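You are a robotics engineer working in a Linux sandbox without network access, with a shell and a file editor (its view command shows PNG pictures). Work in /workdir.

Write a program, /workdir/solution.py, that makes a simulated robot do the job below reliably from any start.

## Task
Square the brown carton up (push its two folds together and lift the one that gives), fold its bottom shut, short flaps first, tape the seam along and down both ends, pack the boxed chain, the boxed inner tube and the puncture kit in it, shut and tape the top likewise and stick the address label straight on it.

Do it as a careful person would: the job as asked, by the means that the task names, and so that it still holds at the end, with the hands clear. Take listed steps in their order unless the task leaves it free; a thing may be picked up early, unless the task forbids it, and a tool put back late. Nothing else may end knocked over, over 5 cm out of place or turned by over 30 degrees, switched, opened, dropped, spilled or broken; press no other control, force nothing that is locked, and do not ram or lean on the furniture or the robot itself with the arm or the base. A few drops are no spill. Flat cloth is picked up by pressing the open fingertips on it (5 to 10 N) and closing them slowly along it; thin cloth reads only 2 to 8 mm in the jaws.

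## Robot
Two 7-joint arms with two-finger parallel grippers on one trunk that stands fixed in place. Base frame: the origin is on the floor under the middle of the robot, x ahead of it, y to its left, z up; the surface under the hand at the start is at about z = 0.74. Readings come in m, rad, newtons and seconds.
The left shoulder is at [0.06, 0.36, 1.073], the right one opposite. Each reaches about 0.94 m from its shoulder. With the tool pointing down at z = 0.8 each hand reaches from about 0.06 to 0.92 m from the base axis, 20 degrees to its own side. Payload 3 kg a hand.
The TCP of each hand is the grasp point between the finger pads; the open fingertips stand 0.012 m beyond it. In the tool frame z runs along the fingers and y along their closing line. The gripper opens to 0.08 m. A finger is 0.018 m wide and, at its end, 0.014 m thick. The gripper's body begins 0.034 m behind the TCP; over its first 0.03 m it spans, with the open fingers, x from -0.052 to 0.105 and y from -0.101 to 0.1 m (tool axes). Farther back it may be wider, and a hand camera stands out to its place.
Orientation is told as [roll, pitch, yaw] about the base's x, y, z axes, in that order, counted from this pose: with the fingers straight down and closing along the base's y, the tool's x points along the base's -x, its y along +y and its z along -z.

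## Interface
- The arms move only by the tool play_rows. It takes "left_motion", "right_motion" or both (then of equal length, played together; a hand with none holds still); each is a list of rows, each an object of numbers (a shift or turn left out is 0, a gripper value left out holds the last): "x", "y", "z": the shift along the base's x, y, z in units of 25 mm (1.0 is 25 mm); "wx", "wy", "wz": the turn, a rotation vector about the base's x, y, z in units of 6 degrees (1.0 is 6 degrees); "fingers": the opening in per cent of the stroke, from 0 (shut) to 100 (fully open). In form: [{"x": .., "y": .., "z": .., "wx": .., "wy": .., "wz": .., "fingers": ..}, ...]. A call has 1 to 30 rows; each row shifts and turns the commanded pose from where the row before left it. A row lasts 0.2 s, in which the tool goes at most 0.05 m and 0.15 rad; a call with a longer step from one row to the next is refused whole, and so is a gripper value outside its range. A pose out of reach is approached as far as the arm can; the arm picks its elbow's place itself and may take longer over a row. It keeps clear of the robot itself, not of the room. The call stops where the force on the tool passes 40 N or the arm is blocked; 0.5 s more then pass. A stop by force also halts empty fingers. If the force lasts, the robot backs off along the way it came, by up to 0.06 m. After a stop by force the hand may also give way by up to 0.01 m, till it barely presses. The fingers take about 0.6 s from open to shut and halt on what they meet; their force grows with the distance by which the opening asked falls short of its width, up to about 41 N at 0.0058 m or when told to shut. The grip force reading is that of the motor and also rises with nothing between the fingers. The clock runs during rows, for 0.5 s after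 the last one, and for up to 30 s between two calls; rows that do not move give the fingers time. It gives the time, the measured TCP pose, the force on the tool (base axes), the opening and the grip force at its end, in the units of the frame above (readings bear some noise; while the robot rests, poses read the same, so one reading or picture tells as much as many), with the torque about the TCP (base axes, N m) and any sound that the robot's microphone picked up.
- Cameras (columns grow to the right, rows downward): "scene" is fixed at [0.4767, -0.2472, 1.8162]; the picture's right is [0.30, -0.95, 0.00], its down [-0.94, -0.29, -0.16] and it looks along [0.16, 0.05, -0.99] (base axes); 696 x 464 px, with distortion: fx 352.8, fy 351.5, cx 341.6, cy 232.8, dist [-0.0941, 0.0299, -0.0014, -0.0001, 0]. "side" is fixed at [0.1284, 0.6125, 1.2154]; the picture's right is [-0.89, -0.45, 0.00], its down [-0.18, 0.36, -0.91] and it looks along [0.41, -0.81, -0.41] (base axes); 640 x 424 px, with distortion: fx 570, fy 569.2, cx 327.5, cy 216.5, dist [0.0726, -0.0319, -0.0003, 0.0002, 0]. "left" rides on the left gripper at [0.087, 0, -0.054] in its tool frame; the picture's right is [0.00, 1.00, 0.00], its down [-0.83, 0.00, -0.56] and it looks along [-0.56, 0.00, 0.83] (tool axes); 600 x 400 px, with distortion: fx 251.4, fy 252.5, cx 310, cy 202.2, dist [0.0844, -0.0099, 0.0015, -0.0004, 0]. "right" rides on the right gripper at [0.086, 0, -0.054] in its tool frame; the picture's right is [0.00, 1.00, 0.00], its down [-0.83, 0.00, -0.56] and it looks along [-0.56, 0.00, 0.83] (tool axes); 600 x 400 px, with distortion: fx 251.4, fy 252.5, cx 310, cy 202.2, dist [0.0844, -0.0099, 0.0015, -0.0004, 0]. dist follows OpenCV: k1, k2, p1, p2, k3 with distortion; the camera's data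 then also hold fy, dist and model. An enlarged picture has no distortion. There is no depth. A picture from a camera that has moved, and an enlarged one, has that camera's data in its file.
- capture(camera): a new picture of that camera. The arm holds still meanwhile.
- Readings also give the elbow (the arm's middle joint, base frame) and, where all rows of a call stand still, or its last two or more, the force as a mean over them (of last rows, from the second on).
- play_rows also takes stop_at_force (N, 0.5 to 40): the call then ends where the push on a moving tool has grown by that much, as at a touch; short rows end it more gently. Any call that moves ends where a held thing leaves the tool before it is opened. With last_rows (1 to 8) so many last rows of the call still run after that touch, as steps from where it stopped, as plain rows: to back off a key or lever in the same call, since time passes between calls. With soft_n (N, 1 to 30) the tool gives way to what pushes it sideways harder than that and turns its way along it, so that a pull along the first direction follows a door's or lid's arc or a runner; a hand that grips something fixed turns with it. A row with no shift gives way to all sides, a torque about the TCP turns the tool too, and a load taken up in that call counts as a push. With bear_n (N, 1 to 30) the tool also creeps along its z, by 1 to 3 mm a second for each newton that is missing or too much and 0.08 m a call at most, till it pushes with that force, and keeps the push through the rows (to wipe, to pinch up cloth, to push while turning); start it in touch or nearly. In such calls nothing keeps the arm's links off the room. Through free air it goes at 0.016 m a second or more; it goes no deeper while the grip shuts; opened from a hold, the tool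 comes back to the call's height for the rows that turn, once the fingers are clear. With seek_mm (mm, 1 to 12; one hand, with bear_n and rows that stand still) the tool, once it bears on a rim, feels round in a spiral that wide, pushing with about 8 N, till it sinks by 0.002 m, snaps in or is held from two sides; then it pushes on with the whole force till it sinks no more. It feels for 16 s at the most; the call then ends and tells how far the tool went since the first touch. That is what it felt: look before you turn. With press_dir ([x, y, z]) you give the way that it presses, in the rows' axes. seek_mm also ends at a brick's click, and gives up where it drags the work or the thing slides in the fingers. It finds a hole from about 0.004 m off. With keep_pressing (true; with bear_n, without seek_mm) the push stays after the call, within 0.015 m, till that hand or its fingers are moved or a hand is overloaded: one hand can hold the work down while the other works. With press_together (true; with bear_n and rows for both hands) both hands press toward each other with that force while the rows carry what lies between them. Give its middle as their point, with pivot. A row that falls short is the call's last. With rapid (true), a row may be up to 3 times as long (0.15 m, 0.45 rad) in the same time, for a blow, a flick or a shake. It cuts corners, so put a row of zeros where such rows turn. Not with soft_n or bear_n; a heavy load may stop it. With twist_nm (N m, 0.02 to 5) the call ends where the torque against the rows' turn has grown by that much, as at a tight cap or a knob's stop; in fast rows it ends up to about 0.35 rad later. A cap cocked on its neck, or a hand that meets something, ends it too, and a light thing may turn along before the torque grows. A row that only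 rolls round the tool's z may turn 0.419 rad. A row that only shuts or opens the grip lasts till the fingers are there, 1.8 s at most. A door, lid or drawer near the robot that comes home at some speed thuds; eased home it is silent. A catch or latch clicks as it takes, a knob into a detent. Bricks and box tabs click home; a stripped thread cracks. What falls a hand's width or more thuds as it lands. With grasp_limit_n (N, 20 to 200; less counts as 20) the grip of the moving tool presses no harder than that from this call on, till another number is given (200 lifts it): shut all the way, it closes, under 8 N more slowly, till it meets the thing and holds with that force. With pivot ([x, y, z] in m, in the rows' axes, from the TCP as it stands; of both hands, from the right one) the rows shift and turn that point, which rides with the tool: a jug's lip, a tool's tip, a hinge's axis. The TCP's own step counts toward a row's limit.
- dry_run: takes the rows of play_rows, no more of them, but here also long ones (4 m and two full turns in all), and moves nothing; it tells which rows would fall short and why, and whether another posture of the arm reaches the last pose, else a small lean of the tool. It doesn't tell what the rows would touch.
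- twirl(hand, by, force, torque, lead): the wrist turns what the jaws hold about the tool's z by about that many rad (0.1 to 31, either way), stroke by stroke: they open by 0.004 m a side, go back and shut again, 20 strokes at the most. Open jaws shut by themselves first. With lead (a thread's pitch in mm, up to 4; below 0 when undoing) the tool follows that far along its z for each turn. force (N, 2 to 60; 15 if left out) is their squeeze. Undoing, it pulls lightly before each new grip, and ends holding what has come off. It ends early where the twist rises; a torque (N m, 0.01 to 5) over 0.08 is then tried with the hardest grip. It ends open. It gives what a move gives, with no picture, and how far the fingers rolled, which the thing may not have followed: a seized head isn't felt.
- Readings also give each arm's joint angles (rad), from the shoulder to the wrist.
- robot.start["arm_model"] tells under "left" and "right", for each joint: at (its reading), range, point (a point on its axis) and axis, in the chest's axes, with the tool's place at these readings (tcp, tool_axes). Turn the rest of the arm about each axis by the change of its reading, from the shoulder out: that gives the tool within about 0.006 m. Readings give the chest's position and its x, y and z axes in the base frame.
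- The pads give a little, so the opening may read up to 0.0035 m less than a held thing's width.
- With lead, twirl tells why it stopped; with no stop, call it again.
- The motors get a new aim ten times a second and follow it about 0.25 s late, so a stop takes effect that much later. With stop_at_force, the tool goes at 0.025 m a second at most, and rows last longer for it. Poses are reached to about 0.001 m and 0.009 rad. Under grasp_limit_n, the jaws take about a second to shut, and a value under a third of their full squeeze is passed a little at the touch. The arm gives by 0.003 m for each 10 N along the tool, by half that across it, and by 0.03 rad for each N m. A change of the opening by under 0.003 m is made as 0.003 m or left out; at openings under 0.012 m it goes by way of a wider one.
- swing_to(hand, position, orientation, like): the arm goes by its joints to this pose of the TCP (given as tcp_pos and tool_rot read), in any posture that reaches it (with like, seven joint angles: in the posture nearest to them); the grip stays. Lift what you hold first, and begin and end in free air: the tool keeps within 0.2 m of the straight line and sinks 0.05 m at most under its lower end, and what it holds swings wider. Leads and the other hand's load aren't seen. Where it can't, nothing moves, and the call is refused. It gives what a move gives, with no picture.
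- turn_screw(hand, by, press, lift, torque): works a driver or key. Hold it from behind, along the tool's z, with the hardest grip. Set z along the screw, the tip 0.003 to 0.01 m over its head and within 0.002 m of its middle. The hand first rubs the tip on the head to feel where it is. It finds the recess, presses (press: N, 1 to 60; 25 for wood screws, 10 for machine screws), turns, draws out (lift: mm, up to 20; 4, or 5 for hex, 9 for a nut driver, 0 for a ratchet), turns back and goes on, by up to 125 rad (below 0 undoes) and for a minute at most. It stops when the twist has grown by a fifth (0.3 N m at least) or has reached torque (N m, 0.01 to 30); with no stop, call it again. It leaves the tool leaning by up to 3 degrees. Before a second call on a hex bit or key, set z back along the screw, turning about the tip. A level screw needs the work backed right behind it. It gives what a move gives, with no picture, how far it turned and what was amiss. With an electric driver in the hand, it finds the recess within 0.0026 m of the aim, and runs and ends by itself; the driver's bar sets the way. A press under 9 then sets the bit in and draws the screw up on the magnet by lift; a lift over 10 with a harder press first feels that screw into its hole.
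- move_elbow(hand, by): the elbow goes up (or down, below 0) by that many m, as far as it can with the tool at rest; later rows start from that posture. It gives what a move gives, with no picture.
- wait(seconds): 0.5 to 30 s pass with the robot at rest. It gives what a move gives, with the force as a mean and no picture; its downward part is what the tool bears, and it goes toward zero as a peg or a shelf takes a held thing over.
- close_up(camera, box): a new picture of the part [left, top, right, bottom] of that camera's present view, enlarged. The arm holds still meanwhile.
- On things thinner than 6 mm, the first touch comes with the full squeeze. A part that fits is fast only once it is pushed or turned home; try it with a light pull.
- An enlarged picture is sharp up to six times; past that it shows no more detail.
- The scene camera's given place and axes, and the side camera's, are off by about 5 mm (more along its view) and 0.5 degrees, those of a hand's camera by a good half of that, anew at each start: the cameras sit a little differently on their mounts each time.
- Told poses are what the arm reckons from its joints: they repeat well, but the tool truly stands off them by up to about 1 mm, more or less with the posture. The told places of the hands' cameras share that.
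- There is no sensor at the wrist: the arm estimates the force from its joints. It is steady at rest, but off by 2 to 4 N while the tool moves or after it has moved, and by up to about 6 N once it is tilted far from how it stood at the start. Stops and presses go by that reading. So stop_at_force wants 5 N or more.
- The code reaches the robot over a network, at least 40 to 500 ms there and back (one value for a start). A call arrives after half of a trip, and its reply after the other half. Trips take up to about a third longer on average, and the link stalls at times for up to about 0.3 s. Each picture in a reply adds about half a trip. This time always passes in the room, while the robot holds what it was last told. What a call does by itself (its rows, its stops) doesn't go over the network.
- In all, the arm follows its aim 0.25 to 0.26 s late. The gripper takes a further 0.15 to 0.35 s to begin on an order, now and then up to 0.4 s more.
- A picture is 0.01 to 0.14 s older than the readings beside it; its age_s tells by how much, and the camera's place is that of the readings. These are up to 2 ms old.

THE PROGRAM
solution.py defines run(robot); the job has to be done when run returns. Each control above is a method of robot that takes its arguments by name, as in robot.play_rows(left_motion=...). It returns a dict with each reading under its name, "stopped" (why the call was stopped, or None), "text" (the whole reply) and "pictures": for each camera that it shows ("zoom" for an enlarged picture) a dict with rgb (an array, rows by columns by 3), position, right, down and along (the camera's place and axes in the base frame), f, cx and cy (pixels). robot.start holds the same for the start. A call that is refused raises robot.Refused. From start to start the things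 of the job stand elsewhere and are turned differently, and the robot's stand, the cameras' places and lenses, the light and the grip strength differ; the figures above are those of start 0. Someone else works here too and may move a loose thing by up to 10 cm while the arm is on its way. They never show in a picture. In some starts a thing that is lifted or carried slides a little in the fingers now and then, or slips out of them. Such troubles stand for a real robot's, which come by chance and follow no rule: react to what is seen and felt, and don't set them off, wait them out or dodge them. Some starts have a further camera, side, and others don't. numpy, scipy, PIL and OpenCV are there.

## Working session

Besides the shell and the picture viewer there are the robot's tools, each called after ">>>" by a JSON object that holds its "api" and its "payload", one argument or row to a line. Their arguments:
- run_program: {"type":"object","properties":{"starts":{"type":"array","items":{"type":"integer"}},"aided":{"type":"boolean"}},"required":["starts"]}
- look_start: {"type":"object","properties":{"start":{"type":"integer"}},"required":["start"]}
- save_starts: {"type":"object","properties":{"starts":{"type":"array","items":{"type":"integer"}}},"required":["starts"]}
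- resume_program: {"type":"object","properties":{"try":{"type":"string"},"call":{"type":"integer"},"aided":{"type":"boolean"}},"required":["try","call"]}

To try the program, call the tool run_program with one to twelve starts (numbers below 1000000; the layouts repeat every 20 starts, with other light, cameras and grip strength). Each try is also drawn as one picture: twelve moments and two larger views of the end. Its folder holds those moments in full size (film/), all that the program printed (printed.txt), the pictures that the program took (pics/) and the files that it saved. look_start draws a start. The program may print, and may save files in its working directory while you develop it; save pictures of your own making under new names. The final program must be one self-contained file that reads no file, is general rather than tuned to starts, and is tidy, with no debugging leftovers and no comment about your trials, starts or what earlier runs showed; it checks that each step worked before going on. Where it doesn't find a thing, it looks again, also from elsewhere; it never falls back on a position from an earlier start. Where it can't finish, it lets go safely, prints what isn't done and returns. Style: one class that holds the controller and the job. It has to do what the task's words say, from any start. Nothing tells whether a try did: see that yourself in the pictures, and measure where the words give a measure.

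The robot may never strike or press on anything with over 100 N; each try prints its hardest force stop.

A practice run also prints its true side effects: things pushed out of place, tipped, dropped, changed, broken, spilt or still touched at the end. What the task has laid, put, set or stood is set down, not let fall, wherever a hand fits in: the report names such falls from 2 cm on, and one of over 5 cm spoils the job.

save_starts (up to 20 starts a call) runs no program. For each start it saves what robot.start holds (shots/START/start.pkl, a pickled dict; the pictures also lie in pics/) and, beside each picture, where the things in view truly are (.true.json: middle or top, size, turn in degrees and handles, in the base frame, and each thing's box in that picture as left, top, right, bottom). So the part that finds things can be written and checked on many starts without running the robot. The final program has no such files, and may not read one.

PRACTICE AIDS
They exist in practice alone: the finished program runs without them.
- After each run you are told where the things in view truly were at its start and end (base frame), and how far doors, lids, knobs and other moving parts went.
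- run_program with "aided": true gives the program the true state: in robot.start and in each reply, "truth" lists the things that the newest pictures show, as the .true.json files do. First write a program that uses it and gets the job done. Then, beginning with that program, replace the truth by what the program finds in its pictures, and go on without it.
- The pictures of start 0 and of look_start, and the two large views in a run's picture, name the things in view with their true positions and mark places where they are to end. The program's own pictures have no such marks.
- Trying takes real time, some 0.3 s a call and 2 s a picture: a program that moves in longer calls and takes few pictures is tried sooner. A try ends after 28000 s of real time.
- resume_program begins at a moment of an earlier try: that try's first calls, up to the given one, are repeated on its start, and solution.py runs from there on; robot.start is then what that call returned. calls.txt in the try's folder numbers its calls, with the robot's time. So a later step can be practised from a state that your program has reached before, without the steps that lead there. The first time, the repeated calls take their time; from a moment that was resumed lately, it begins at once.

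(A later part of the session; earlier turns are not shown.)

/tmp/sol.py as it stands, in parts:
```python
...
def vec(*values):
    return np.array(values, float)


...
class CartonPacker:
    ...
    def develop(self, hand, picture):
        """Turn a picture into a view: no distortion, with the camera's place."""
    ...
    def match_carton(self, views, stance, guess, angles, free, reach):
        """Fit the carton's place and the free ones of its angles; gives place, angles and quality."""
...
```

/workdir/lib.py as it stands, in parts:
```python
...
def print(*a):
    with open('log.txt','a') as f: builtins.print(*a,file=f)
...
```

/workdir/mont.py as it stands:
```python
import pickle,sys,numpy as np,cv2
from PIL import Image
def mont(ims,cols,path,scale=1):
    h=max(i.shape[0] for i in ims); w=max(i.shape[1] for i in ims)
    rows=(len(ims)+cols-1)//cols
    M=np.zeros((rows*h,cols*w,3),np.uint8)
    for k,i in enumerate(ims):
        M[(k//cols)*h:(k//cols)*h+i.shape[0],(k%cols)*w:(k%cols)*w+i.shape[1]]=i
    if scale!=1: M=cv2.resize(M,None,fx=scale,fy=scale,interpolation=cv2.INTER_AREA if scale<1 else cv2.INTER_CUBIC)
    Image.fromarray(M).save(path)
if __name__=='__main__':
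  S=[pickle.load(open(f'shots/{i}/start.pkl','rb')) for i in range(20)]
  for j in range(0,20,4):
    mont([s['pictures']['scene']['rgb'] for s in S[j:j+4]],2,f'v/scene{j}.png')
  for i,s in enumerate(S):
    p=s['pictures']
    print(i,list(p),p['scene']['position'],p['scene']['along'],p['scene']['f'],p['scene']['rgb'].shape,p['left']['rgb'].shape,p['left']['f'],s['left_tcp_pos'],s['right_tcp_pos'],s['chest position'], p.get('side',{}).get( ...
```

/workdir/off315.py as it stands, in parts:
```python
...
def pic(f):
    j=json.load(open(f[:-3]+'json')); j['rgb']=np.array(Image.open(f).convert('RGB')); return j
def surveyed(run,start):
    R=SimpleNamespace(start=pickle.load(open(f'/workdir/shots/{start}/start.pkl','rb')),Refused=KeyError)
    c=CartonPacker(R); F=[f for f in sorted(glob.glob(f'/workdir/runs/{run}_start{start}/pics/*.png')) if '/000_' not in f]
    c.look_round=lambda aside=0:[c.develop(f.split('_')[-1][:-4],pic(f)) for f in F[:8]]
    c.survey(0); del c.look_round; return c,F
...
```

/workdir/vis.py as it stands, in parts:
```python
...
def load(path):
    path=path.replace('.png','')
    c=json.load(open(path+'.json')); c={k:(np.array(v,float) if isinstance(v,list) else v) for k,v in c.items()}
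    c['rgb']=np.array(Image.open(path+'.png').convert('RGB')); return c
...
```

```bash
cd /workdir; cat src/b_arm.py src/c_see.py
```

```text
class CartonPacker:
    """The robot's controller and the job."""

    def __init__(self, robot):
        self.robot, self.now = robot, dict(robot.start)
        self.arms = robot.start["arm_model"]
        self.chest = vec(*robot.start["chest position"]), np.transpose(robot.start["chest axes"])
        self.aim = {hand: self.pose(hand) for hand in SIDE}       # the poses that the rows shift
        self.mount = {hand: np.zeros(6) for hand in SIDE}         # errors of the cameras' told places
        self.load = {}                                            # hand -> (thing held, hand's pose on it)
        self.things, self.clutter, self.edge, self.gun_home = {}, [], 0.0, None
        self.place, self.stance, self.angles = None, FLAT, np.zeros(5)
        self.former = None                                        # the carton before a change that may not have worked
        self.cuts = 0                                             # how often the tape was heard to part

    # ---------------------------------------------------------------------- arms

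    def call(self, control, **arguments):
        reply = getattr(self.robot, control)(**arguments)
        self.now.update(reply)
        self.cuts += len(re.findall(r"\bsnap\b", reply.get("text", "")))
        for hand in re.findall(r"(left|right) hand\): the held thing left", reply.get("stopped") or ""):
            self.unload(hand)
        return reply

    def unload(self, hand):
        """Note that what a hand held now lies somewhere under it."""
        if hand in self.load:
            name, (position, hold) = self.load.pop(hand)
            turn = self.pose(hand)[1] @ hold.T
            self.things[name] = vec(*(self.pose(hand)[0] - turn @ position)[:2], bearing_of(turn @ X))

    def pose(self, hand):
        return (vec(*self.now[hand + "_tcp_pos"]),
                Rotation.from_euler("xyz", self.now[hand + "_tool_rot"]).as_matrix() @ down(0))

    def gap(self, hand):
        return self.now[hand + "_finger_gap"]

    def force(self, hand):
        return vec(*self.now[hand + "_force"])

    def plan_rows(self, path, speed, turn):
        """Cut a path into rows: (the number of its key, the row for each hand, the poses after it)."""
        rows, aim, hands = [], dict(self.aim), {hand for key in path for hand in key}
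        for number, key in enumerate(path):
            steps = {hand: np.zeros(6) for hand in hands}
            for hand, (position, axes, _) in key.items():
                steps[hand] = np.r_[position - aim[hand][0], Rotation.from_matrix(axes @ aim[hand][1].T).as_rotvec()]
            length = max(max(np.linalg.norm(s[:3]) / speed, np.linalg.norm(s[3:]) / turn) for s in steps.values())
            count, row = max(1, math.ceil(length - 0.02)), {}
            for hand, step in steps.items():
                row[hand] = dict(zip(("x", "y", "z", "wx", "wy", "wz"), (step / count / ROW_UNITS).tolist()))
                if hand in key and key[hand][2] is not None:
                    row[hand]["fingers"] = min(100.0, 100 * float(key[hand][2]) / STROKE)
            for _ in range(count):
                aim = aim | {hand: (aim[hand][0] + step[:3] / count,
                                    Rotation.from_rotvec(step[3:] / count).as_matrix() @ aim[hand][1])
                             for hand, step in steps.items()}
                rows.append((number, row, aim))
        return rows

    def move(self, path, place=None, speed=0.012, turn=0.1, slack=0.006, **options):
        """Play a path, with at most that speed and turn in a row; tells whether a touch ended it.

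        Where a hand falls short by no more than slack, the path goes on from there.
        """
        path = [key if place is None else key_at(place, key) for key in path]
        rows, again = self.plan_rows(path, speed, turn), False
        while rows:
            some, rows = rows[:30], rows[30:]
            motions = {hand + "_motion": [row[hand] for _, row, _ in some] for hand in some[0][1]}
            reply = self.call("play_rows", **motions, **options)
            short = {hand: (int(row), float(by)) for hand, row, by in
                     re.findall(r"(left|right) hand out of reach.*row (\d+):.*short by ([\d.]+) m", reply["text"])}
            number, row, self.aim = some[max((row for row, _ in short.values()), default=len(some)) - 1]
            astray = row if reply["stopped"] or "bear_n" in options else short
            self.aim = self.aim | {hand: self.pose(hand) for hand in astray}
            if reply["stopped"]:
                if "as much as was asked" in reply["stopped"]:
                    return True
                raise Failure(reply["stopped"])
            if any(by > slack for _, by in short.values()):
                raise Failure("a pose is out of reach")
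            if short:
                again = number > 0 or not again
                path = path[number + (not again):]
                rows = self.plan_rows(path, speed, turn)
        return False

    def gently(self, path, place=None, limit=9, **options):
        """Play a path on which the hands should meet no more than a small force."""
        if self.move(path, place, stop_at_force=limit, **options):
            raise Failure("a hand met something in its way")

    def step(self, shifts, **options):
        """Shift hands along the base's axes."""
        key = {hand: (self.aim[hand][0] + shift, self.aim[hand][1], None) for hand, shift in shifts.items()}
        return self.move([key], **options)

    def grip(self, hands, opening, limit=200):
        self.call("play_rows", grasp_limit_n=limit,
                  **{hand + "_motion": [{"fingers": 100 * float(opening) / STROKE}] * 3 for hand in hands})

    def pause(self, seconds):
        self.call("wait", seconds=seconds)

    def swing(self, hand, pose, posture):
        """Take an arm by its joints to a pose, in about that posture."""
        self.call("swing_to", hand=hand, position=pose[0].tolist(), like=list(posture),
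                  orientation=Rotation.from_matrix(pose[1] @ down(0).T).as_euler("xyz").tolist())
        self.aim[hand] = self.pose(hand)

    def lift_elbow(self, hand):
        """Raise an elbow that has sunk aside; the tool stays at rest."""
        for _ in range(4):
            if self.now[hand + "_joint angles"][2] > 0.9:
                self.call("move_elbow", hand=hand, by=0.03)

    def reach_below(self, hand, axes):
        """How far a hand and its load reach below the TCP."""
        boxes = hand_boxes((np.zeros(3), axes), STROKE)
        if hand in self.load:
            name, (position, hold) = self.load[hand]
            boxes += [(axes @ hold.T @ (c - position), axes @ hold.T @ a, half) for c, a, half in SOLIDS[name]]
        return max(abs(a[2]) @ half - c[2] for c, a, half in boxes)

    def travel(self, key, place=None, ceiling=None, speed=0.045, slack=0.008):
        """Bring hands to poses through the free air over the work, turning each the way its wrist can."""
        def coordinates(hand, position, axes):
            tilt = Rotation.align_vectors([axes[:, 2]], [-Z])[0]
            yaw = bearing_of(tilt.inv().apply(axes[:, 1])) - 90
            return np.r_[position, tilt.as_rotvec(), wrap(yaw, -45 * SIDE[hand])]

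        key = key if place is None else key_at(place, key)
        floor = TABLE + (ceiling or CEILING[self.stance])
        self.aim.update({hand: self.pose(hand) for hand in key})
        ends = {hand: (coordinates(hand, *self.aim[hand]), coordinates(hand, *goal[:2])) for hand, goal in key.items()}
        pieces = max(math.ceil(np.linalg.norm((b - a) * vec(0, 0, 0, 2, 2, 2, 0.025)) + 0.01) for a, b in ends.values())
        path = [{} for _ in range(pieces + 1)]
        for hand, (a, b) in ends.items():
            for number, between in enumerate(np.linspace(a, b, pieces + 1)):
                axes = Rotation.from_rotvec(between[3:6]).as_matrix() @ down(between[6])
                height = max(between[2], floor + self.reach_below(hand, axes))
                path[number][hand] = vec(*between[:2], height), axes, key[hand][2] if number else None
        self.move(path, speed=speed, turn=0.14, slack=0.1)
        for hand in key:
            joints = self.now[hand + "_joint angles"]
            if abs(joints[4]) > 2.3 and joints[5] < 0:
                self.untwist(hand, path[-1][hand], floor, (0, 0.3, 0.2, joints[3], 0, 0.8, -0.8))
            elif abs(joints[2]) > 1.15 and hand not in self.load:
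                self.untwist(hand, path[-1][hand], floor, (0, 0.3, 0.2, joints[3], 0, *joints[5:]))
        self.move([path[-1], key], speed=speed, turn=0.14, slack=slack)

    def untwist(self, hand, goal, floor, posture):
        """Bring an arm whose wrist has turned over or whose elbow has drifted aside back into a handy posture."""
        floor += 0.15 if hand in self.load else 0.05
        start, goal = ((vec(*position[:2], max(position[2], floor + self.reach_below(hand, axes))), axes, None)
                       for position, axes in (self.pose(hand), goal[:2]))
        self.move([{hand: start}], speed=0.04, slack=0.1)
        with contextlib.suppress(self.robot.Refused):
            self.swing(hand, goal, posture)

    # ------------------------------------------------------------------ pictures

    def develop(self, hand, picture):
        """Turn a picture into a view: no distortion, with the camera's place."""
        rgb = np.ascontiguousarray(picture["rgb"], np.uint8)
        lens = np.array([[picture["f"], 0, picture["cx"]],
                         [0, picture.get("fy", picture["f"]), picture["cy"]], [0, 0, 1.0]])
        valid = np.ones(rgb.shape[:2], np.uint8)
        if picture.get("dist") is not None:
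            maps = cv2.initUndistortRectifyMap(lens, vec(*picture["dist"]), None, lens, rgb.shape[1::-1], cv2.CV_32F)
            rgb, valid = cv2.remap(rgb, *maps, cv2.INTER_CUBIC), cv2.remap(valid, *maps, cv2.INTER_NEAREST)
        view = SimpleNamespace(
            hand=hand, rgb=rgb, lens=lens, eye=vec(*picture["position"]), edges={},
            axes=np.column_stack([picture[k] for k in ("right", "down", "along")]),
            valid=cv2.erode(valid, np.ones((11, 11)), borderValue=0),
            robot=[box for h in SIDE for box in hand_boxes(self.pose(h), self.gap(h))])
        self.remount(view, self.mount[hand])
        return view

    @staticmethod
    def remount(view, error):
        view.eye = view.eye + view.axes @ error[:3]
        view.axes = view.axes @ Rotation.from_rotvec(error[3:]).as_matrix()

    @staticmethod
    def project(view, points):
        pixels = (points - view.eye) @ (view.axes @ view.lens.T)
        return (pixels[..., :2] / np.maximum(pixels[..., 2:], 1e-3)).astype(np.float32)

    def sample(self, view, points):
        """The colours at a grid of points, and which of those are in plain sight."""
        pixels = self.project(view, points)
        if not hasattr(view, "clear"):
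            view.clear = view.valid.copy()
            for box in view.robot:
                corners = outline([box], 0.02, 0)[0]
                corners = corners[(corners - view.eye) @ view.axes[:, 2] > 0.03]
                if len(corners):
                    cv2.fillConvexPoly(view.clear, cv2.convexHull(self.project(view, corners).astype(np.int32)), 0)
            view.clear = cv2.erode(view.clear, np.ones((9, 9)))
        return (cv2.remap(view.rgb, pixels, None, cv2.INTER_LINEAR),
                cv2.remap(view.clear, pixels, None, cv2.INTER_NEAREST) > 0)

    def plan_view(self, view, height, pitch):
        """The table as seen from straight above: its points, colours and visibility."""
        x, y = np.meshgrid(np.arange(0.15, 1.1, pitch), np.arange(-0.85, 0.6, pitch), indexing="ij")
        points = np.dstack([x, y, np.full(x.shape, TABLE + height)])
        rgb, seen = self.sample(view, points)
        return points, rgb, seen & (np.linalg.norm(points - view.eye, axis=-1) < 0.65)

    def calibrate(self, views):
        """Find how the hand cameras sit on their mounts, from features that several views share."""
        sift = cv2.SIFT_create(1500, contrastThreshold=0.02)
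        rays, marks = [], []
        for view in views:
            points, rgb, seen = self.plan_view(view, 0.03, 0.0012)
            window = tuple(slice(used.min(), used.max() + 1) for used in np.nonzero(seen))
            points, rgb, seen = points[window], rgb[window].copy(), seen[window]
            grey = cv2.cvtColor(rgb, cv2.COLOR_RGB2GRAY)
            found = sift.detect(grey, cv2.erode(seen.astype(np.uint8), np.ones((9, 9))))
            found = list({k.pt: k for k in found if k.size < 14}.values())
            for k in found:
                k.angle = 0
            found, described = sift.compute(grey, found)
            spots = np.array([(k.pt[1], k.pt[0], 0) for k in found]) - (0.25, 0.25, 0)
            rays.append(unit(points[0, 0] + 0.0012 * spots - view.eye))
            marks.append(unit(described))

        def miss(eye_a, ray_a, eye_b, ray_b):
            return (unit(np.cross(ray_a, ray_b)) * (eye_b - eye_a)).sum(-1)

        matches = []
        for i, j in itertools.combinations(range(len(views)), 2):
            alike = marks[i] @ marks[j].T
            a, b = np.arange(len(alike)), alike.argmax(1)
            good = (alike.argmax(0)[b] == a) & (alike[a, b] > 0.88)
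            a, b = rays[i][a[good]], rays[j][b[good]]
            normal = np.cross(b, np.cross(a, b))
            height = views[i].eye[2] + a[:, 2] * (normal @ (views[j].eye - views[i].eye)) / (normal * a).sum(1)
            good = ((abs(miss(views[i].eye, a, views[j].eye, b)) < 0.018) & ((a * b).sum(1) < 0.99)
                    & (height > TABLE - 0.04) & (height < TABLE + 0.2))
            weight = min(1.0, 5 / math.sqrt(good.sum() + 1))
            matches += [(i, j, p @ views[i].axes, q @ views[j].axes, weight) for p, q in zip(a[good], b[good])]
        if len(matches) < 100:
            return False
        first, second, ray_a, ray_b, weight = (np.array(column) for column in zip(*matches))
        axes, eyes = np.array([v.axes for v in views]), np.array([v.eye for v in views])
        owner = [list(SIDE).index(v.hand) for v in views]
        mount_spread, arm_spread = vec(2, 2, 4, 4, 4, 4) / 1e3, vec(4, 4, 4, 8, 8, 8) / 1e4

        def residuals(x, scale):
            error = x[:12].reshape(2, 6)[owner] * mount_spread + x[12:].reshape(-1, 6) * arm_spread
            eye = eyes + np.einsum("nij,nj->ni", axes, error[:, :3])
            turned = axes @ Rotation.from_rotvec(error[:, 3:]).as_matrix()
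            e = miss(eye[first], np.einsum("nij,nj->ni", turned[first], ray_a),
                     eye[second], np.einsum("nij,nj->ni", turned[second], ray_b)) / scale
            return np.r_[weight * np.sign(e) * np.sqrt(np.log1p(e * e)) * scale / 0.0007, x]

        x = np.zeros(12 + 6 * len(views))
        for scale in (0.005, 0.002, 0.001, 0.0007):
            x = least_squares(residuals, x, max_nfev=8, args=(scale,)).x
        errors = dict(zip(SIDE, x[:12].reshape(2, 6) * mount_spread))
        for view in views:
            self.remount(view, errors[view.hand])
        self.mount = {h: self.mount[h] + errors[h] for h in SIDE}
        return True

    # ------------------------------------------------------------- fitting shapes

    @staticmethod
    def edge_maps(view, slack):
        """For 12 directions, how plainly (0 to 255) an edge runs within slack pixels of each pixel."""
        if 0 not in view.edges:
            light = np.log(view.rgb.astype(np.float32) + 12)
            row, column = np.mgrid[-7:8, -7:8]
            strengths = []
            for angle in np.arange(12) * 15:
                along, across = column * cos(angle) + row * sin(angle), row * cos(angle) - column * sin(angle)
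                kernel = across * np.exp(-(along / 2.8) ** 2 / 2 - (across / 0.9) ** 2 / 2)
                strengths.append(np.linalg.norm(cv2.filter2D(light, -1, kernel / abs(kernel).sum() * 2), axis=-1))
            strengths = np.array(strengths)
            peak = cv2.dilate(strengths.max(0), np.ones((3, 3)))
            floor = 1.2 * np.median(strengths[:, view.valid > 0]) + 0.015
            background = np.array([cv2.blur(s, (9, 9)) for s in strengths])
            crisp = np.maximum(strengths - 0.7 * background, 0)
            plain = crisp / (crisp + floor) * (strengths / (peak + 1e-6)) ** 2 * view.valid
            view.edges[0] = np.rint(255 * plain).astype(np.uint8)
        if slack not in view.edges:
            disc = cv2.getStructuringElement(cv2.MORPH_ELLIPSE, (2 * slack - 1,) * 2)
            view.edges[slack] = np.array([cv2.GaussianBlur(cv2.dilate(m, disc), (0, 0), 0.4 + slack / 2)
                                          for m in view.edges[0]])
        return view.edges[slack]

    def score(self, views, thing, places, slack=0.0, others=(), stride=1):
        """For each place, how much of the thing's visible outline lies on edges of the views."""
        middle = places.mean(0)
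        solids = [placed(middle, box) for box in thing.boxes] + list(others)
        near = np.ptp(places[:, :2], axis=0).max() < 0.05
        total, count = np.zeros(len(places)), np.zeros(len(places))
        for view in views:
            points = spread(middle[None], thing.points)[0]
            seen = np.flatnonzero(~hidden(points, view.eye, solids + (view.robot if near else [])))[::stride]
            if not len(seen):
                continue
            pixel = np.linalg.norm(points.mean(0) - view.eye) / view.lens[0, 0]
            maps = self.edge_maps(view, round(slack / pixel))
            height, width = maps.shape[1:]
            for part in np.array_split(np.arange(len(places)), 1 + len(places) // 1500):
                here = self.project(view, spread(places[part], thing.points[seen]))
                way = self.project(view, spread(places[part], (thing.points + 0.002 * thing.directions)[seen])) - here
                channel = np.round(np.arctan2(way[..., 1], way[..., 0]) * 12 / np.pi) % 12
                inside = ((here > 5) & (here < (width - 6, height - 6))).all(-1)
                rows = (here[..., 1] + channel * height).astype(np.float32)
                values = cv2.remap(maps.reshape(-1, width), here[..., 0], rows, cv2.INTER_LINEAR)
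                total[part] += (values * inside).sum(1) / 255
                count[part] += inside.sum(1)
        return total / np.maximum(count, max(0.7 * count.max(), 10))

    def colour_match(self, views, thing, place):
        """1 if enough of a thing's top has its colour at this place, and less if not."""
        if thing.colour is None:
            return 1.0
        centre, _, half = thing.boxes[0]
        top = spread(place[None], centre + lattice((0, 0, 1), (0.9, 0.9, 0), (0.15, 0.15, 1)) * half)
        matches = [0.0]
        for view in views:
            rgb, seen = self.sample(view, top)
            if seen.mean() > 0.3:
                matches.append(thing.colour(*colours_of(rgb, np.median(view.rgb[::8, ::8].max(-1))))[seen].mean())
        return min(1.0, 0.4 + 3 * max(matches))

    def fit(self, views, thing, guess, reach=0.02, turn=6, others=()):
        """The place near a guess where a shape fits the views best, and how well it fits."""
        lever = np.linalg.norm(thing.points[:, :2], axis=1).max()

        def grid(step):
            return vec(step, step, np.degrees(step / lever))

        steps = [0.009, 0.0045, 0.002, 0.0007][reach < 0.05:]
        places = lattice(guess, (reach, reach, turn), grid(steps[0]))
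        scores = self.score(views, thing, places, 0.7 * steps[0], others, 1 + int(len(thing.points) * steps[0] / 1.5))
        results = []
        while len(results) < (3 if reach < 0.05 else 8) and scores.max() > 0:
            place = places[scores.argmax()]
            scores[(abs(places - place) < grid(1.6 * steps[0])).all(1)] = 0
            for span, step in zip(steps, steps[1:]):
                close = lattice(place, grid(span), grid(step))
                fine = self.score(views, thing, close, 0.7 * step * (step > 0.001), others)
                place = close[fine.argmax()]
            results.append((place, fine.max() * self.colour_match(views, thing, place)))
        return max(results, key=lambda result: result[1], default=(vec(*guess), 0.0))

    @staticmethod
    def patches(points, rgb, seen, wanted):
        """The places and sizes of the rectangles round the patches of a colour in a plan view."""
        mask = (wanted(*colours_of(rgb, np.median(rgb[seen].max(-1)))) & seen).astype(np.uint8)
        mask = cv2.morphologyEx(mask, cv2.MORPH_CLOSE, np.ones((5, 5)))
        mask = cv2.morphologyEx(mask, cv2.MORPH_OPEN, np.ones((5, 5)))
        pitch = points[1, 0, 0] - points[0, 0, 0]
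        for contour in cv2.findContours(mask, cv2.RETR_EXTERNAL, cv2.CHAIN_APPROX_SIMPLE)[0]:
            (column, row), size, angle = cv2.minAreaRect(contour)
            heading = wrap(90 * (size[0] > size[1]) - angle, 0, 180)
            yield vec(*points[0, 0, :2] + pitch * vec(row, column), heading), pitch * (np.sort(size)[::-1] + 1)

    def guesses(self, views, thing):
        """Rough places of a thing, from patches of its colour that have about its size."""
        found, (centre, _, half) = [], thing.boxes[0]
        for view in views:
            for place, size in self.patches(*self.plan_view(view, centre[2] + half[2], 0.002), thing.colour):
                found.append((abs(np.log(size / (2 * half[:2]))).sum(), place))
        places = []
        for misfit, place in sorted(found, key=lambda f: f[0]):
            if misfit < 1.3 and all(np.linalg.norm((place - other)[:2]) > 0.015 for other in places):
                places.append(place)
        return [shifted(place + (0, 0, flip), *-centre[:2]) for place in places[:4]
                for flip in ((0, 180) if centre[0] else (0,))]

    def recognise(self, name, views, hint):
        """Where a thing is in the views, or None: first near the hint, then wherever else it may be."""
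        thing, others = SHAPES[name], self.obstacles(without=(name, TRAY_NAME))
        enough = 0.36 if thing.colour else 0.24
        place, quality = self.fit(views, thing, hint, 0.014, 6, others)
        if quality < enough * 1.15:
            fits = [self.fit(views, thing, guess, 0.014, 12, others)
                    for guess in (self.guesses(views, thing) if thing.colour else ())]
            if max([q for _, q in fits], default=0) < enough:
                fits.append(self.fit(views, thing, hint, 0.15, 35, others))
            place, quality = max(fits + [(place, quality)], key=lambda f: f[1])
        if quality < 0.85 * enough:
            return None
        return vec(*place[:2], wrap(place[2], -90) if name == GUN else wrap(place[2], 0, 180))

    def read_table(self, views):
        """Find the table's front edge, and the heaps of cloth that the hands have to keep off."""
        layers = [self.plan_view(view, 0.0, 0.004) for view in views]
        points, seen = layers[0][0], np.array([layer[2] for layer in layers])
        colours = np.ma.array([layer[1] for layer in layers], mask=np.repeat(~seen[..., None], 3, -1))
        rgb, seen = np.ma.median(colours, axis=0).filled(0).astype(np.uint8), seen.any(0)
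        middle = seen & (abs(points[..., 1] + 0.12) < 0.4)
        wood = (middle & tint(30, 14, 0.33)(*colours_of(rgb, 1))).sum(1) / (middle.sum(1) + 20)
        self.edge = points[np.argmax(np.convolve(wood > 0.5, np.ones(6), "valid") == 6), 0, 0] - 0.004
        self.clutter = [placed(place, (Z * 0.021, EYE, vec(*size, 0.042) / 2))
                        for place, size in self.patches(points, rgb, seen, cloth_colour) if size[1] > 0.11]
```

```bash
cd /workdir; cat cl.sh; ls runs/094_start414 | head; ./cl.sh 094_start418 100 122; ./cl.sh 094_start414 318 342
```

```text
sed 's/play_rows/p/; s/capture/c/; s/ s / /' runs/$1/calls.txt | awk -v a=$2 -v b=$3 '$1>=a&&$1<=b{printf "%s:%.1f%s ", $1,$2-t,substr($3,1,1)} {t=$2} $1>=a&&$1<=b&&$1%20==0{printf "[t%d] ",$2}'; echo
calls.txt
film
film.png
pics
printed.txt
solution.py
100:0.2c [t251] 101:6.9p 102:1.0p 103:3.0p 104:5.8p 105:1.4p 106:0.8p 107:0.1c 108:2.3p 109:0.1c 110:2.7p 111:1.6p 112:1.4p 113:6.7p 114:0.8p 115:1.0p 116:1.1m 117:1.3m 118:1.6p 119:1.2p 120:5.7p [t298] 121:1.0p 122:3.2p 
318:1.9p 319:3.1p 320:4.9p [t776] 321:1.1p 322:0.9p 323:0.1c 324:2.3p 325:0.1c 326:2.8p 327:2.3p 328:1.4p 329:6.1p 330:1.1p 331:1.3m 332:0.2c 333:2.9p 334:2.1p 335:3.0p 336:3.1p 337:0.2c 338:1.8p 339:3.3p 340:2.0p [t814] 341:4.9p 342:1.7p 
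```

```bash
cd /workdir; cat o2.py; cat off315.py; cat bx.py; cat src/z_dev.py; nproc; ls runs | tail -30
```

```text
from off315 import *
c=CartonPacker.__new__(CartonPacker); vars(c).update(pickle.load(open('/tmp/st315.pkl','rb')))
for n in GOODS: del c.things[n]
c.stance='upright'; c.angles=vec(88,88,37,37,0)
for n in ('travel','gently','squeeze','move','find_carton'): setattr(c,n,lambda *a,n=n,**k: print(n, np.round(a[0]['left'][1][:,2],2) if n=='travel' else ''))
c.bring=lambda goal,*a,**k: (print('bring',goal), setattr(c,'place',goal))
c.place=vec(0.659,-0.254,-20); c.make_room(c.taping_job('upright'),c.labelling_job()); print(c.place)
c.stance='inverted'; print(c.rate(c.turning_job(),np.array([(0.622,-0.118,-1.5),(0.61,-0.05,-4)])))
import sys,pickle,json,glob,time,numpy as np
open('/tmp/sol.py','w').write(''.join(open(f'/workdir/src/{n}.py').read() for n in('a_head','a_paths','b_arm','c_see','d_plan','e_job')))
sys.path.insert(0,'/tmp')
from sol import *
from PIL import Image
def pic(f):
    j=json.load(open(f[:-3]+'json')); j['rgb']=np.array(Image.open(f).convert('RGB')); return j
def surveyed(run,start):
    R=SimpleNamespace(start=pickle.load(open(f'/workdir/shots/{start}/start.pkl','rb')),Refused=KeyError)
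    c=CartonPacker(R); F=[f for f in sorted(glob.glob(f'/workdir/runs/{run}_start{start}/pics/*.png')) if '/000_' not in f]
    c.look_round=lambda aside=0:[c.develop(f.split('_')[-1][:-4],pic(f)) for f in F[:8]]
    c.survey(0); del c.look_round; return c,F
if __name__=='__main__':
    for s in (315,313):
        c,F=surveyed('086',s); print(s,c.edge,c.place,c.things,c.chest[0]); 
        pickle.dump({k:v for k,v in vars(c).items() if k not in('robot','now')},open(f'/tmp/st{s}.pkl','wb'))
import sys,base64,pickle
src=''.join(open(f'/workdir/src/{n}.py').read() for n in('a_head','a_paths','b_arm','c_see','d_plan','e_job'))
st=pickle.load(open(sys.argv[1],'rb')); st.update(n=int(sys.argv[2]),first=0,fresh={},lastc='',truth={},now={})
src+=f"STATE={base64.b64encode(pickle.dumps(st))!r}\nLAST=99\nOVERRIDE=0\nSTOP_ON_FAIL={sys.argv[4] if len(sys.argv)>4 else 1}\n"+open('/workdir/src/z_dev.py').read()+open(sys.argv[3]).read()
compile(src,'s','exec'); open('/workdir/solution.py','w').write(src)


# ---- development wrapper
import pickle, time, base64, traceback, builtins
def log(*a):
    with open('log.txt', 'a') as f: builtins.print(*a, file=f)
def fmt(p): return '(%.3f,%.3f,%.1f)' % tuple(p)
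TN = {GUN: 'red tape gun', LABEL_NAME: 'address label', TRAY_NAME: 'order tray', FLAT: 'brown carton'}
class Step:
    def __init__(s, f, g): s.f, s.g = f, g
    def __call__(s, a): return s.f(a)
    def __eq__(s, o): return s.g == o
class Dev(CartonPacker):
    stepno = 0; cuts = 0; former = None
    def call(self, control, **a):
        try: r = CartonPacker.call(self, control, **a)
        except self.robot.Refused as e: log('   REFUSED', control, str(e)[:200]); raise
        self.n += 1
        if control == 'capture' and self.lastc != 'capture': self.fresh = {}
        self.lastc = control
        for t in r.get('truth') or []:
            self.fresh[t['name']] = t
            if 'now' not in t and 'centre' in t and 'shirt' not in t['name'] and 'shorts' not in t['name'] and not (t['name'] == 'address label' and self.stepno == 17):
                old = self.truth.get(t['name'])
                if old and np.linalg.norm(vec(*old['centre']) - t['centre']) > .012 and t['name'] not in ['brown carton'] + [TN.get(l[0], l[0]) for l in self.load.values()]:
                    log(f"   ~moved {t['name']} {old['centre']} y{old.get('yaw')} -> {t['centre']} y{t.get('yaw')} t{t.get('tilt')} call {self.n}")
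            self.truth[t['name']] = t
        if r.get('stopped'): 'as much as was asked' in r['stopped'] and sys._getframe(2).f_code.co_name in ('put_down', 'square_up') or log(f"   stop call {self.n} {sys._getframe(2).f_code.co_name}: {r['stopped'][:130]}")
        for line in r.get('text', '').splitlines():
            if ('short by' in line and 'row 1:' not in line) or ('heard' in line and line.replace('heard:', '').replace('rip', '').replace('snap', '').strip(' ,')): log(f'   text {self.n} {sys._getframe(2).f_code.co_name}:', re.sub(r'hand out of reach.*\((row)', r'\1', line)[-110:])
        if control == 'swing_to': log(f"   swing {self.n} {a['hand']} -> {np.round(r[a['hand'] + '_joint angles'], 1)}")
        self.holds = {h: v for h, v in getattr(self, 'holds', {}).items() if h in self.load}
        for h, (name, _) in self.load.items():
            t = [t for t in r.get('truth') or [] if t['name'] == TN.get(name, name)]
            if t and sys._getframe(1).f_code.co_name != 'grip':
                p, ax = self.pose(h); rel = np.r_[(vec(*t[0]['centre']) - p) @ ax * 1000, self.gap(h) * 1000]
                if h in self.holds and np.linalg.norm(rel - self.holds[h]) > (4 if name != GUN else 25): log(f'   SLIDE {self.n} {name} {np.round(self.holds[h], 1)} -> {np.round(rel, 1)} yaw {t[0]["yaw"]} tilt {t[0]["tilt"]}'); self.holds[h] = rel
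                self.holds.setdefault(h, rel)
        T = {t['name']: t for t in r.get('truth') or []}; g = T.get('red tape gun'); c = T.get('brown carton')
        if g and c and self.stepno in (5, 15) and 'right_motion' in a and 'right' in self.load and g['tilt'] > 60 and self.stance in HINGE:
            hd = wrap(c['yaw'], self.place[2], 180); n = rot(Z, hd) @ Y; m = vec(*c['centre']); m = m + n * .077 * np.sign((origin(self.place) - m) @ n); pl = vec(*m[:2], hd)
            cc, hh = (seen_from(pl, (vec(*q), EYE))[0] for q in (g['centre'], g['handles'][0])); tcp = seen_from(pl, self.pose('right'))
            d = tcp[1] @ -X; tw = np.degrees(np.arcsin(np.clip((self.gap('right') - .022) / .0215, 0, 1))) * np.sign((vec(*g['centre']) - self.pose('right')[0]) @ self.pose('right')[1][:, 1] - .0172)
            pit = np.degrees(np.arctan2(-d[0], -d[2])) - tw; ro = cc + rot(Y, pit) @ np.column_stack([-Z, X, -Y]) @ vec(*GUN_ROLLER[:2], 0) - Z * (HINGE[self.stance] + .002)
            log(f"   gun {self.n} {np.round(ro * 1000).astype(int)[::2]} p{pit:.0f} tw{tw:.0f} F{np.round(self.force('right') @ rot(Z, hd))[::2]} L{self.force('left')[2]:.0f}", ''.join(l[7:] for l in r['text'].splitlines() if 'heard' in l))
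        hs = [h for h in SIDE if h + '_motion' in a or a.get('hand') == h]
        with open('trace.txt', 'a') as f:
            builtins.print(self.n, f"t{r.get('time', 0):.0f}/{time.time() - self.t0:.0f}", control, sys._getframe(2).f_code.co_name, sys._getframe(3).f_code.co_name, *[f"{h[0]} p{np.round(r[h + '_tcp_pos'], 3)} F{r[h + '_force']} g{r[h + '_finger_gap']} q{np.round(r[h + '_joint angles'], 2)}" for h in hs],
                           ' '.join(sorted(f"{t['name'][13]}{t['name'].split()[3][0].upper()}{t['now']:.0f}" for t in r.get('truth') or [] if 'now' in t)), [(t['name'][-4:], t['centre'], t['yaw'], t['tilt']) for t in r.get('truth') or [] if t['name'] in ['brown carton'] + [TN.get(l[0], l[0]) for l in self.load.values()]], file=f)
        return r
    def true_carton(self):
        T = self.fresh
        if 'brown carton' not in T: return None
        c = T['brown carton']; f = vec(*c['centre']); spin = 90 * (self.stance in ('lying',))
        hd = self.place[2] if self.stance == 'on end' else wrap(c['yaw'] + spin, self.place[2], 180)
        if 'brown carton back wall' in T: m = (f + T['brown carton back wall']['centre']) / 2
        elif self.stance == 'lying': return None
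        else:
            n = rot(Z, hd) @ Y; m = f + n * .077 * np.sign((origin(self.place) - f) @ n)
        if self.stance == 'on end':
            if 'brown carton back wall' in T:
                d = f - T['brown carton back wall']['centre']; hd = wrap(np.degrees(np.arctan2(d[1], d[0])) + 90, hd, 180)
            m = m + rot(Z, hd) @ X * .037
        place = vec(*m[:2], hd); ang = np.full(5, np.nan)
        if self.stance in HINGE:
            for t in T.values():
                if 'flap' in t['name'] and 'pivot' in t and t['pivot'][2] > TABLE + HINGE[self.stance] - .03:
                    p = seen_from(place, (vec(*t['pivot']), EYE))[0]
                    ang[int(p[0] > 0) if abs(p[0]) > .07 else 2 + int(p[1] > 0)] = t['now']
        for t in T.values():
            if t['name'].endswith('left wall') or t['name'].endswith('right wall'): ang[4] = t['now'] - 90
        return place, ang
    def match_carton(self, views, stance, guess, angles, free, reach):
        t0 = time.time(); p, a, q = CartonPacker.match_carton(self, views, stance, guess, angles, free, reach)
        if self.former and angles is self.former[2]: log(f'      former {stance} {fmt(p)} q{q:.2f}'); return p, a, q
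        tr = self.true_carton()
        pickle.dump(([SimpleNamespace(**{k: ({} if k == 'edges' else x) for k, x in vars(v).items()}) for v in views], stance, guess, angles, free, tr, self.things, self.clutter), open(f'view_{self.n:03d}.pkl', 'wb'))
        s = f"   see[{self.n}] {stance} r{reach} {fmt(p)} {np.round(a).astype(int)} q{q:.2f} dguess {np.round((p - guess) * (1000, 1000, 1)).astype(int)}"
        if tr:
            e = p - tr[0]; s += f" | err {np.round(e * (1000, 1000, 1), 1)} true {np.round(tr[1])}"
            bad = np.linalg.norm(e[:2]) > .005 or abs(e[2]) > 2.5 or q <= CARTON_FIT or np.nanmax(np.r_[0, abs(a - tr[1])[[i for i in free if i < 4]]]) > 7
            if bad: s += ' BAD'
            if bad and OVERRIDE: p, q = tr[0], .5; a = np.where(np.isnan(tr[1]) | (np.arange(5) == 4), angles, tr[1])
        log(s, f'{time.time() - t0:.0f}s'); return p, a, q
    quality = 0
    def fit(self, *a, **k):
        r = CartonPacker.fit(self, *a, **k); self.quality = max(self.quality, r[1]); return r
    def recognise(self, name, views, hint):
        self.quality = 0; p = CartonPacker.recognise(self, name, views, hint); t = (self.fresh if len(views) < 5 else self.truth).get(TN.get(name, name))
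        s = f"   rec[{self.n}] {name} {None if p is None else fmt(p)} q{self.quality:.2f}"
        if t and p is not None:
            tp = shifted(vec(*t['centre'][:2], t['yaw'] + 90 * (name in (FLAT, LABEL_NAME, TRAY_NAME))), 0, -.075 * (name == FLAT)); s += f" err {np.round(np.r_[(p - tp)[:2] * 1000, wrap(p[2] - tp[2], 0, 180)], 1)}"
        if len(views) < 5: pickle.dump(([SimpleNamespace(**{k: ({} if k == 'edges' else x) for k, x in vars(v).items()}) for v in views], name, hint, t, self.things, self.clutter), open(f'rec_{self.n:03d}.pkl', 'wb'))
        if len(views) < 5 or p is None: log(s)
        return p
    def measure_sag(self, o):
        h = CartonPacker.measure_sag(self, o); log('   sag', round(h, 1), 'true', self.truth.get('red tape gun', {}).get('tilt'), 'grip', self.now['right_gripper_force']); return h
    def stays(self, name, place, hands):
        ok = CartonPacker.stays(self, name, place, hands); ok or log('   NOT staying', name); return ok
    def roller_lag(self):
        l = CartonPacker.roller_lag(self); log('   lag', np.round(l * 1000, 1), self.now['right_force']); return l
    def tape_contrast(self, views):
        pickle.dump(([SimpleNamespace(**{k: ({} if k == 'edges' else x) for k, x in vars(v).items()}) for v in views], self.stance, self.place), open(f'ends_{self.n:03d}.pkl', 'wb')); c = CartonPacker.tape_contrast(self, views); log('   tape', c.min() > .15, f'seam {c[:20].min():.2f}', np.round(c[20:], 2)); return c
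    def find_label(self):
        l = CartonPacker.find_label(self); t = self.fresh.get('address label', {}); log('   label', None if l is None else (np.round(seen_from(self.place, (origin(l), EYE))[0][:2] * 1000), round(wrap(l[2] - self.place[2], 0, 180), 1)), t.get('centre'), t.get('yaw'), t.get('tilt')); return l
    def is_packed(self, name):
        ok = CartonPacker.is_packed(self, name); t = self.fresh.get(name); log('   packed', ok, t and (np.round(seen_from(self.place, (vec(*t['centre']), EYE))[0] * 1000), round(wrap(t['yaw'] - self.place[2], 90, 180)), t['tilt'])); return ok
    def best_place(self, jobs):
        t0 = time.time(); p = CartonPacker.best_place(self, jobs)
        log(f"   plan {fmt(self.place)} -> {fmt(p)}", np.round([self.rate(j, p[None])[0] for j in jobs], 2), f'{time.time() - t0:.0f}s'); return p
    def make_room(self, *jobs):
        w = CartonPacker.make_room(self, *jobs); log(f"   room {self.rate(jobs[0], self.place[None])[0]:.2f} {w or ''}"); return w
    def save(self, number):
        pickle.dump({k: v for k, v in vars(self).items() if k not in ('robot', 'now')} | {'first': number, 'now': {k: v for k, v in self.now.items() if k not in ('pictures', 'truth', 'text', 'arm_model')}}, open(f'state_{number:02d}.pkl', 'wb'))
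    def let_go(self):
        log('   FAIL', str(sys.exc_info()[1])[:90], [f.name + ':' + str(f.lineno) for f in traceback.extract_tb(sys.exc_info()[2])][1:])
        if STOP_ON_FAIL:
            try: self.call('capture', camera='side')
            except Exception: self.call('capture', camera='scene')
            raise SystemExit
        CartonPacker.let_go(self)
    def steps(self):
        def wrapped(i, what, step):
            def f(attempt):
                self.stepno = i
                if not attempt: self.save(i)
                log(f"[{i}] {what} call {self.n} t{self.now['time']:.0f} real {time.time() - self.t0:.0f}" + ' retry' * attempt); return step(attempt)
            return Step(f, step)
        return [(w, wrapped(i, w, s)) for i, (w, s) in enumerate(CartonPacker.steps(self))][self.first:LAST + 1]
import sys
def run(robot):
    if STATE:
        d = Dev.__new__(Dev); vars(d).update(pickle.loads(base64.b64decode(STATE))); d.robot = robot; d.now.update(robot.start)
    else:
        d = Dev(robot); d.n = 0; d.first = 0; d.fresh = {}; d.lastc = ''; d.truth = {t['name']: t for t in robot.start.get('truth') or []}
    d.t0 = time.time()
    try: experiment(d) if 'experiment' in globals() else d.run()
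    except SystemExit: pass
    except Exception: log(traceback.format_exc())
    log(f"END call {d.n} t{d.now['time']:.0f} real {time.time() - d.t0:.0f}")
2
083_start300
083_start302
084_start300
085_start300
086_start310
086_start311
086_start312
086_start313
086_start314
086_start315
086_start316
086_start317
086_start318
086_start319
088_start313
089_start313
090_start313
091_start313
092_start310
093_start310
094_start410
094_start411
094_start412
094_start413
094_start414
094_start415
094_start416
094_start417
094_start418
094_start419
```

```bash
cd /workdir; ls runs/094_start418/film runs/094_start418/pics | tr '\n' ' '; cat runs/094_start418/printed.txt; cat m.py; ls shots | tr '\n' ' '
```

```text
runs/094_start418/film: 00_0s.png 01_49s.png 02_70s.png 03_99s.png 04_123s.png 05_163s.png 06_219s.png 07_276s.png 08_332s.png 09_416s.png 10_490s.png 11_576s.png  runs/094_start418/pics: 000_left.json 000_left.png 000_right.json 000_right.png 000_scene.json 000_scene.png 000_side.json 000_side.png 003_left.json 003_left.png 004_right.json 004_right.png 008_left.json 008_left.png 009_right.json 009_right.png 013_left.json 013_left.png 014_right.json 014_right.png 017_left.json 017_left.png 019_right.json 019_right.png 024_right.json 024_right.png 026_right.json 026_right.png 039_left.json 039_left.png 040_right.json 040_right.png 049_left.json 049_left.png 050_right.json 050_right.png 054_left.json 054_left.png 055_right.json 055_right.png 069_left.json 069_left.png 070_right.json 070_right.png 085_left.json 085_left.png 086_right.json 086_right.png 096_left.json 096_left.png 097_right.json 097_right.png 110_left.json 110_left.png 111_right.json 111_right.png 122_left.json 122_left.png 123_right.json 123_right.png 131_right.json 131_right.png 133_right.json 133_right.png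 150_left.json 150_left.png 151_right.json 151_right.png 155_left.json 155_left.png 156_right.json 156_right.png 159_left.json 159_left.png 160_right.json 160_right.png 165_right.json 165_right.png 169_right.json 169_right.png 172_left.json 172_left.png 173_right.json 173_right.png 176_left.json 176_left.png 177_right.json 177_right.png 180_left.json 180_left.png 181_right.json 181_right.png 185_left.json 185_left.png 186_right.json 186_right.png 193_left.json 193_left.png 194_right.json 194_right.png 197_left.json 197_left.png 198_right.json 198_right.png 201_left.json 201_left.png 202_right.json 202_right.png 208_right.json 208_right.png 211_right.json 211_right.png 214_left.json 214_left.png 215_right.json 215_right.png 218_left.json 218_left.png 219_right.json 219_right.png 223_left.json 223_left.png 224_right.json 224_right.png 227_left.json 227_left.png 228_right.json 228_right.png 235_left.json 235_left.png 236_right.json 236_right.png 239_left.json 239_left.png 240_right.json 240_right.png 243_left.json 243_left.png 244_right.json 244_right.png 250_right.json 250_right.png 253_right.json 253_right.png 256_left.json 256_left.png 257_right.json 257_right.png 260_left.json 260_left.png 261_right.json 261_right.png 264_left.json 264_left.png 265_right.json 265_right.png 269_left.json 269_left.png 270_right.json 270_right.png 276_left.json 276_left.png 277_right.json 277_right.png 281_left.json 281_left.png 282_right.json 282_right.png 285_left.json 285_left.png 286_right.json 286_right.png 291_right.json 291_right.png 294_right.json 294_right.png 297_left.json 297_left.png 298_right.json 298_right.png 302_left.json 302_left.png 303_right.json 303_right.png 306_left.json 306_left.png 307_right.json 307_right.png 312_left.json 312_left.png 313_right.json 313_right.png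 Stopped, since the tape gun is not to be seen. Not done: tape the bottom; put the tape gun aside; turn it onto its end; turn it upright; open the top; pack the boxed chain; pack the boxed inner tube; pack the puncture kit; fold the short top flaps; fold the long top flaps; tape the top; put the tape gun back; stick the label on.
import sys,numpy as np
from PIL import Image
from mont import mont
# usage: m.py out cols scale files...
out,cols,scale=sys.argv[1],int(sys.argv[2]),float(sys.argv[3])
mont([np.array(Image.open(f).convert('RGB')) for f in sys.argv[4:]],cols,out,scale)
0 1 10 11 12 13 14 15 16 17 18 19 2 3 313 315 4 5 6 7 8 9 
```

View /workdir/runs/094_start418/film.png

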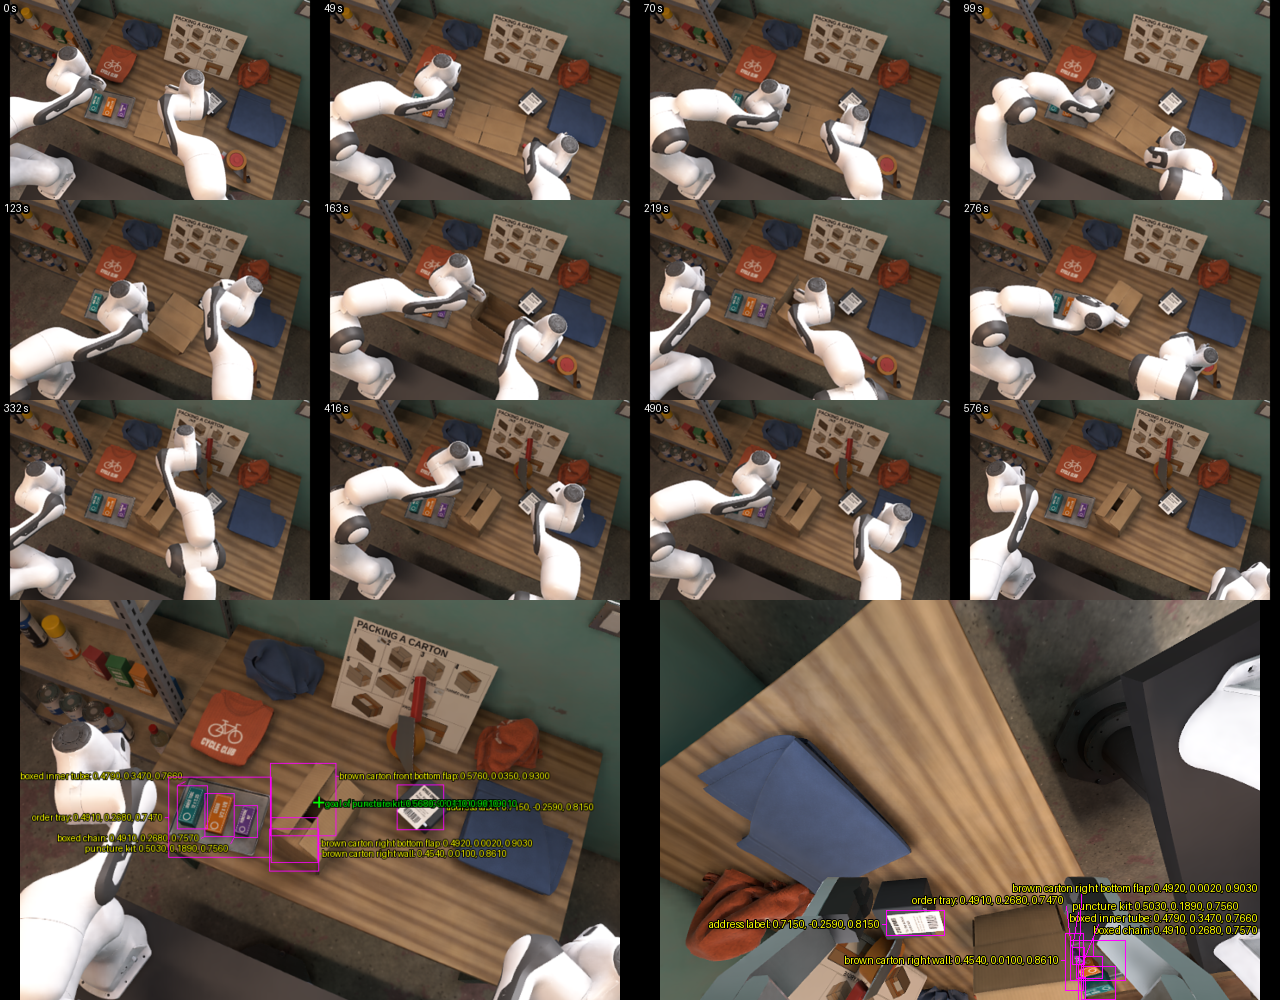

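>>> {"api": "save_starts", "payload": {
  "starts": [418,414]
}}

```text
shots/418: start.pkl, pics/000_scene.true.json, pics/000_right.true.json, pics/000_left.true.json, pics/000_side.true.json
shots/414: start.pkl, pics/000_scene.true.json, pics/000_right.true.json, pics/000_left.true.json, pics/000_side.true.json
```

```bash
cd /workdir; cat > o3.py <<'E'
from off315 import *
c,F=surveyed('094',418); print(c.edge,c.place,c.things,c.chest[0])
c.stance='inverted'; c.angles=vec(92,92,51,51,0)
v=[c.develop(f.split('_')[-1][:-4],pic(f)) for f in F if '/096_' in f or '/097_' in f]
for x in v: x.robot=[]
c.place,c.angles,q=c.match_carton(v,'inverted',vec(0.568,0.011,-15),c.angles,(2,3),0.13); print(c.place,c.angles,q)
pickle.dump({k:v for k,v in vars(c).items() if k not in('robot','now')},open('/tmp/st418.pkl','wb'))
E
python3 o3.py; python3 - <<'E'
import json
for s in (418,414):
    j=json.load(open(f'/workdir/shots/{s}/pics/000_scene.true.json')) if False else None
import glob; print(glob.glob('/workdir/shots/418/**',recursive=True))
E
sed -n 94,118p runs/094_start418/calls.txt
```

```text
0.3420000000000002 [ 0.5246     -0.101       4.89247677] {'puncture kit': array([0.5025    , 0.1871    , 9.63656738]), 'boxed inner tube': array([0.47721059, 0.34772798, 7.69096407]), 'boxed chain': array([0.48985529, 0.26811399, 8.66376572]), 'tray': array([0.49235529, 0.26634732, 7.77414834]), 'tape gun': array([   0.47396056,   -0.45601014, -101.94539471]), 'label': array([  0.71527588,  -0.25838958, -23.19859123])} [1.0000e-04 1.0000e-04 1.0731e+00]
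[ 0.5275      0.074      -0.66547077] [92.         92.         53.14285714 44.57142857  0.        ] 0.18310708898944197
['/workdir/shots/418/', '/workdir/shots/418/start.pkl', '/workdir/shots/418/pics', '/workdir/shots/418/pics/000_scene.png', '/workdir/shots/418/pics/000_left.json', '/workdir/shots/418/pics/000_left.png', '/workdir/shots/418/pics/000_side.true.json', '/workdir/shots/418/pics/000_scene.json', '/workdir/shots/418/pics/000_scene.true.json', '/workdir/shots/418/pics/000_right.true.json', '/workdir/shots/418/pics/000_right.png', '/workdir/shots/418/pics/000_left.true.json', '/workdir/shots/418/pics/000_side.json', '/workdir/shots/418/pics/000_right.json', '/workdir/shots/418/pics/000_side.png']
94 236.4 s play_rows
95 246.0 s wait
96 248.0 s play_rows
97 250.4 s play_rows
98 251.4 s play_rows
99 251.4 s capture
100 251.6 s capture
101 258.5 s play_rows
102 259.5 s play_rows
103 262.5 s play_rows
104 268.3 s play_rows
105 269.7 s play_rows
106 270.5 s play_rows
107 270.6 s capture
108 272.9 s play_rows
109 273.0 s capture
110 275.7 s play_rows
111 277.3 s play_rows
112 278.7 s play_rows
113 285.4 s play_rows
114 286.2 s play_rows
115 287.2 s play_rows
116 288.3 s move_elbow
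117 289.6 s move_elbow
118 291.2 s play_rows
```

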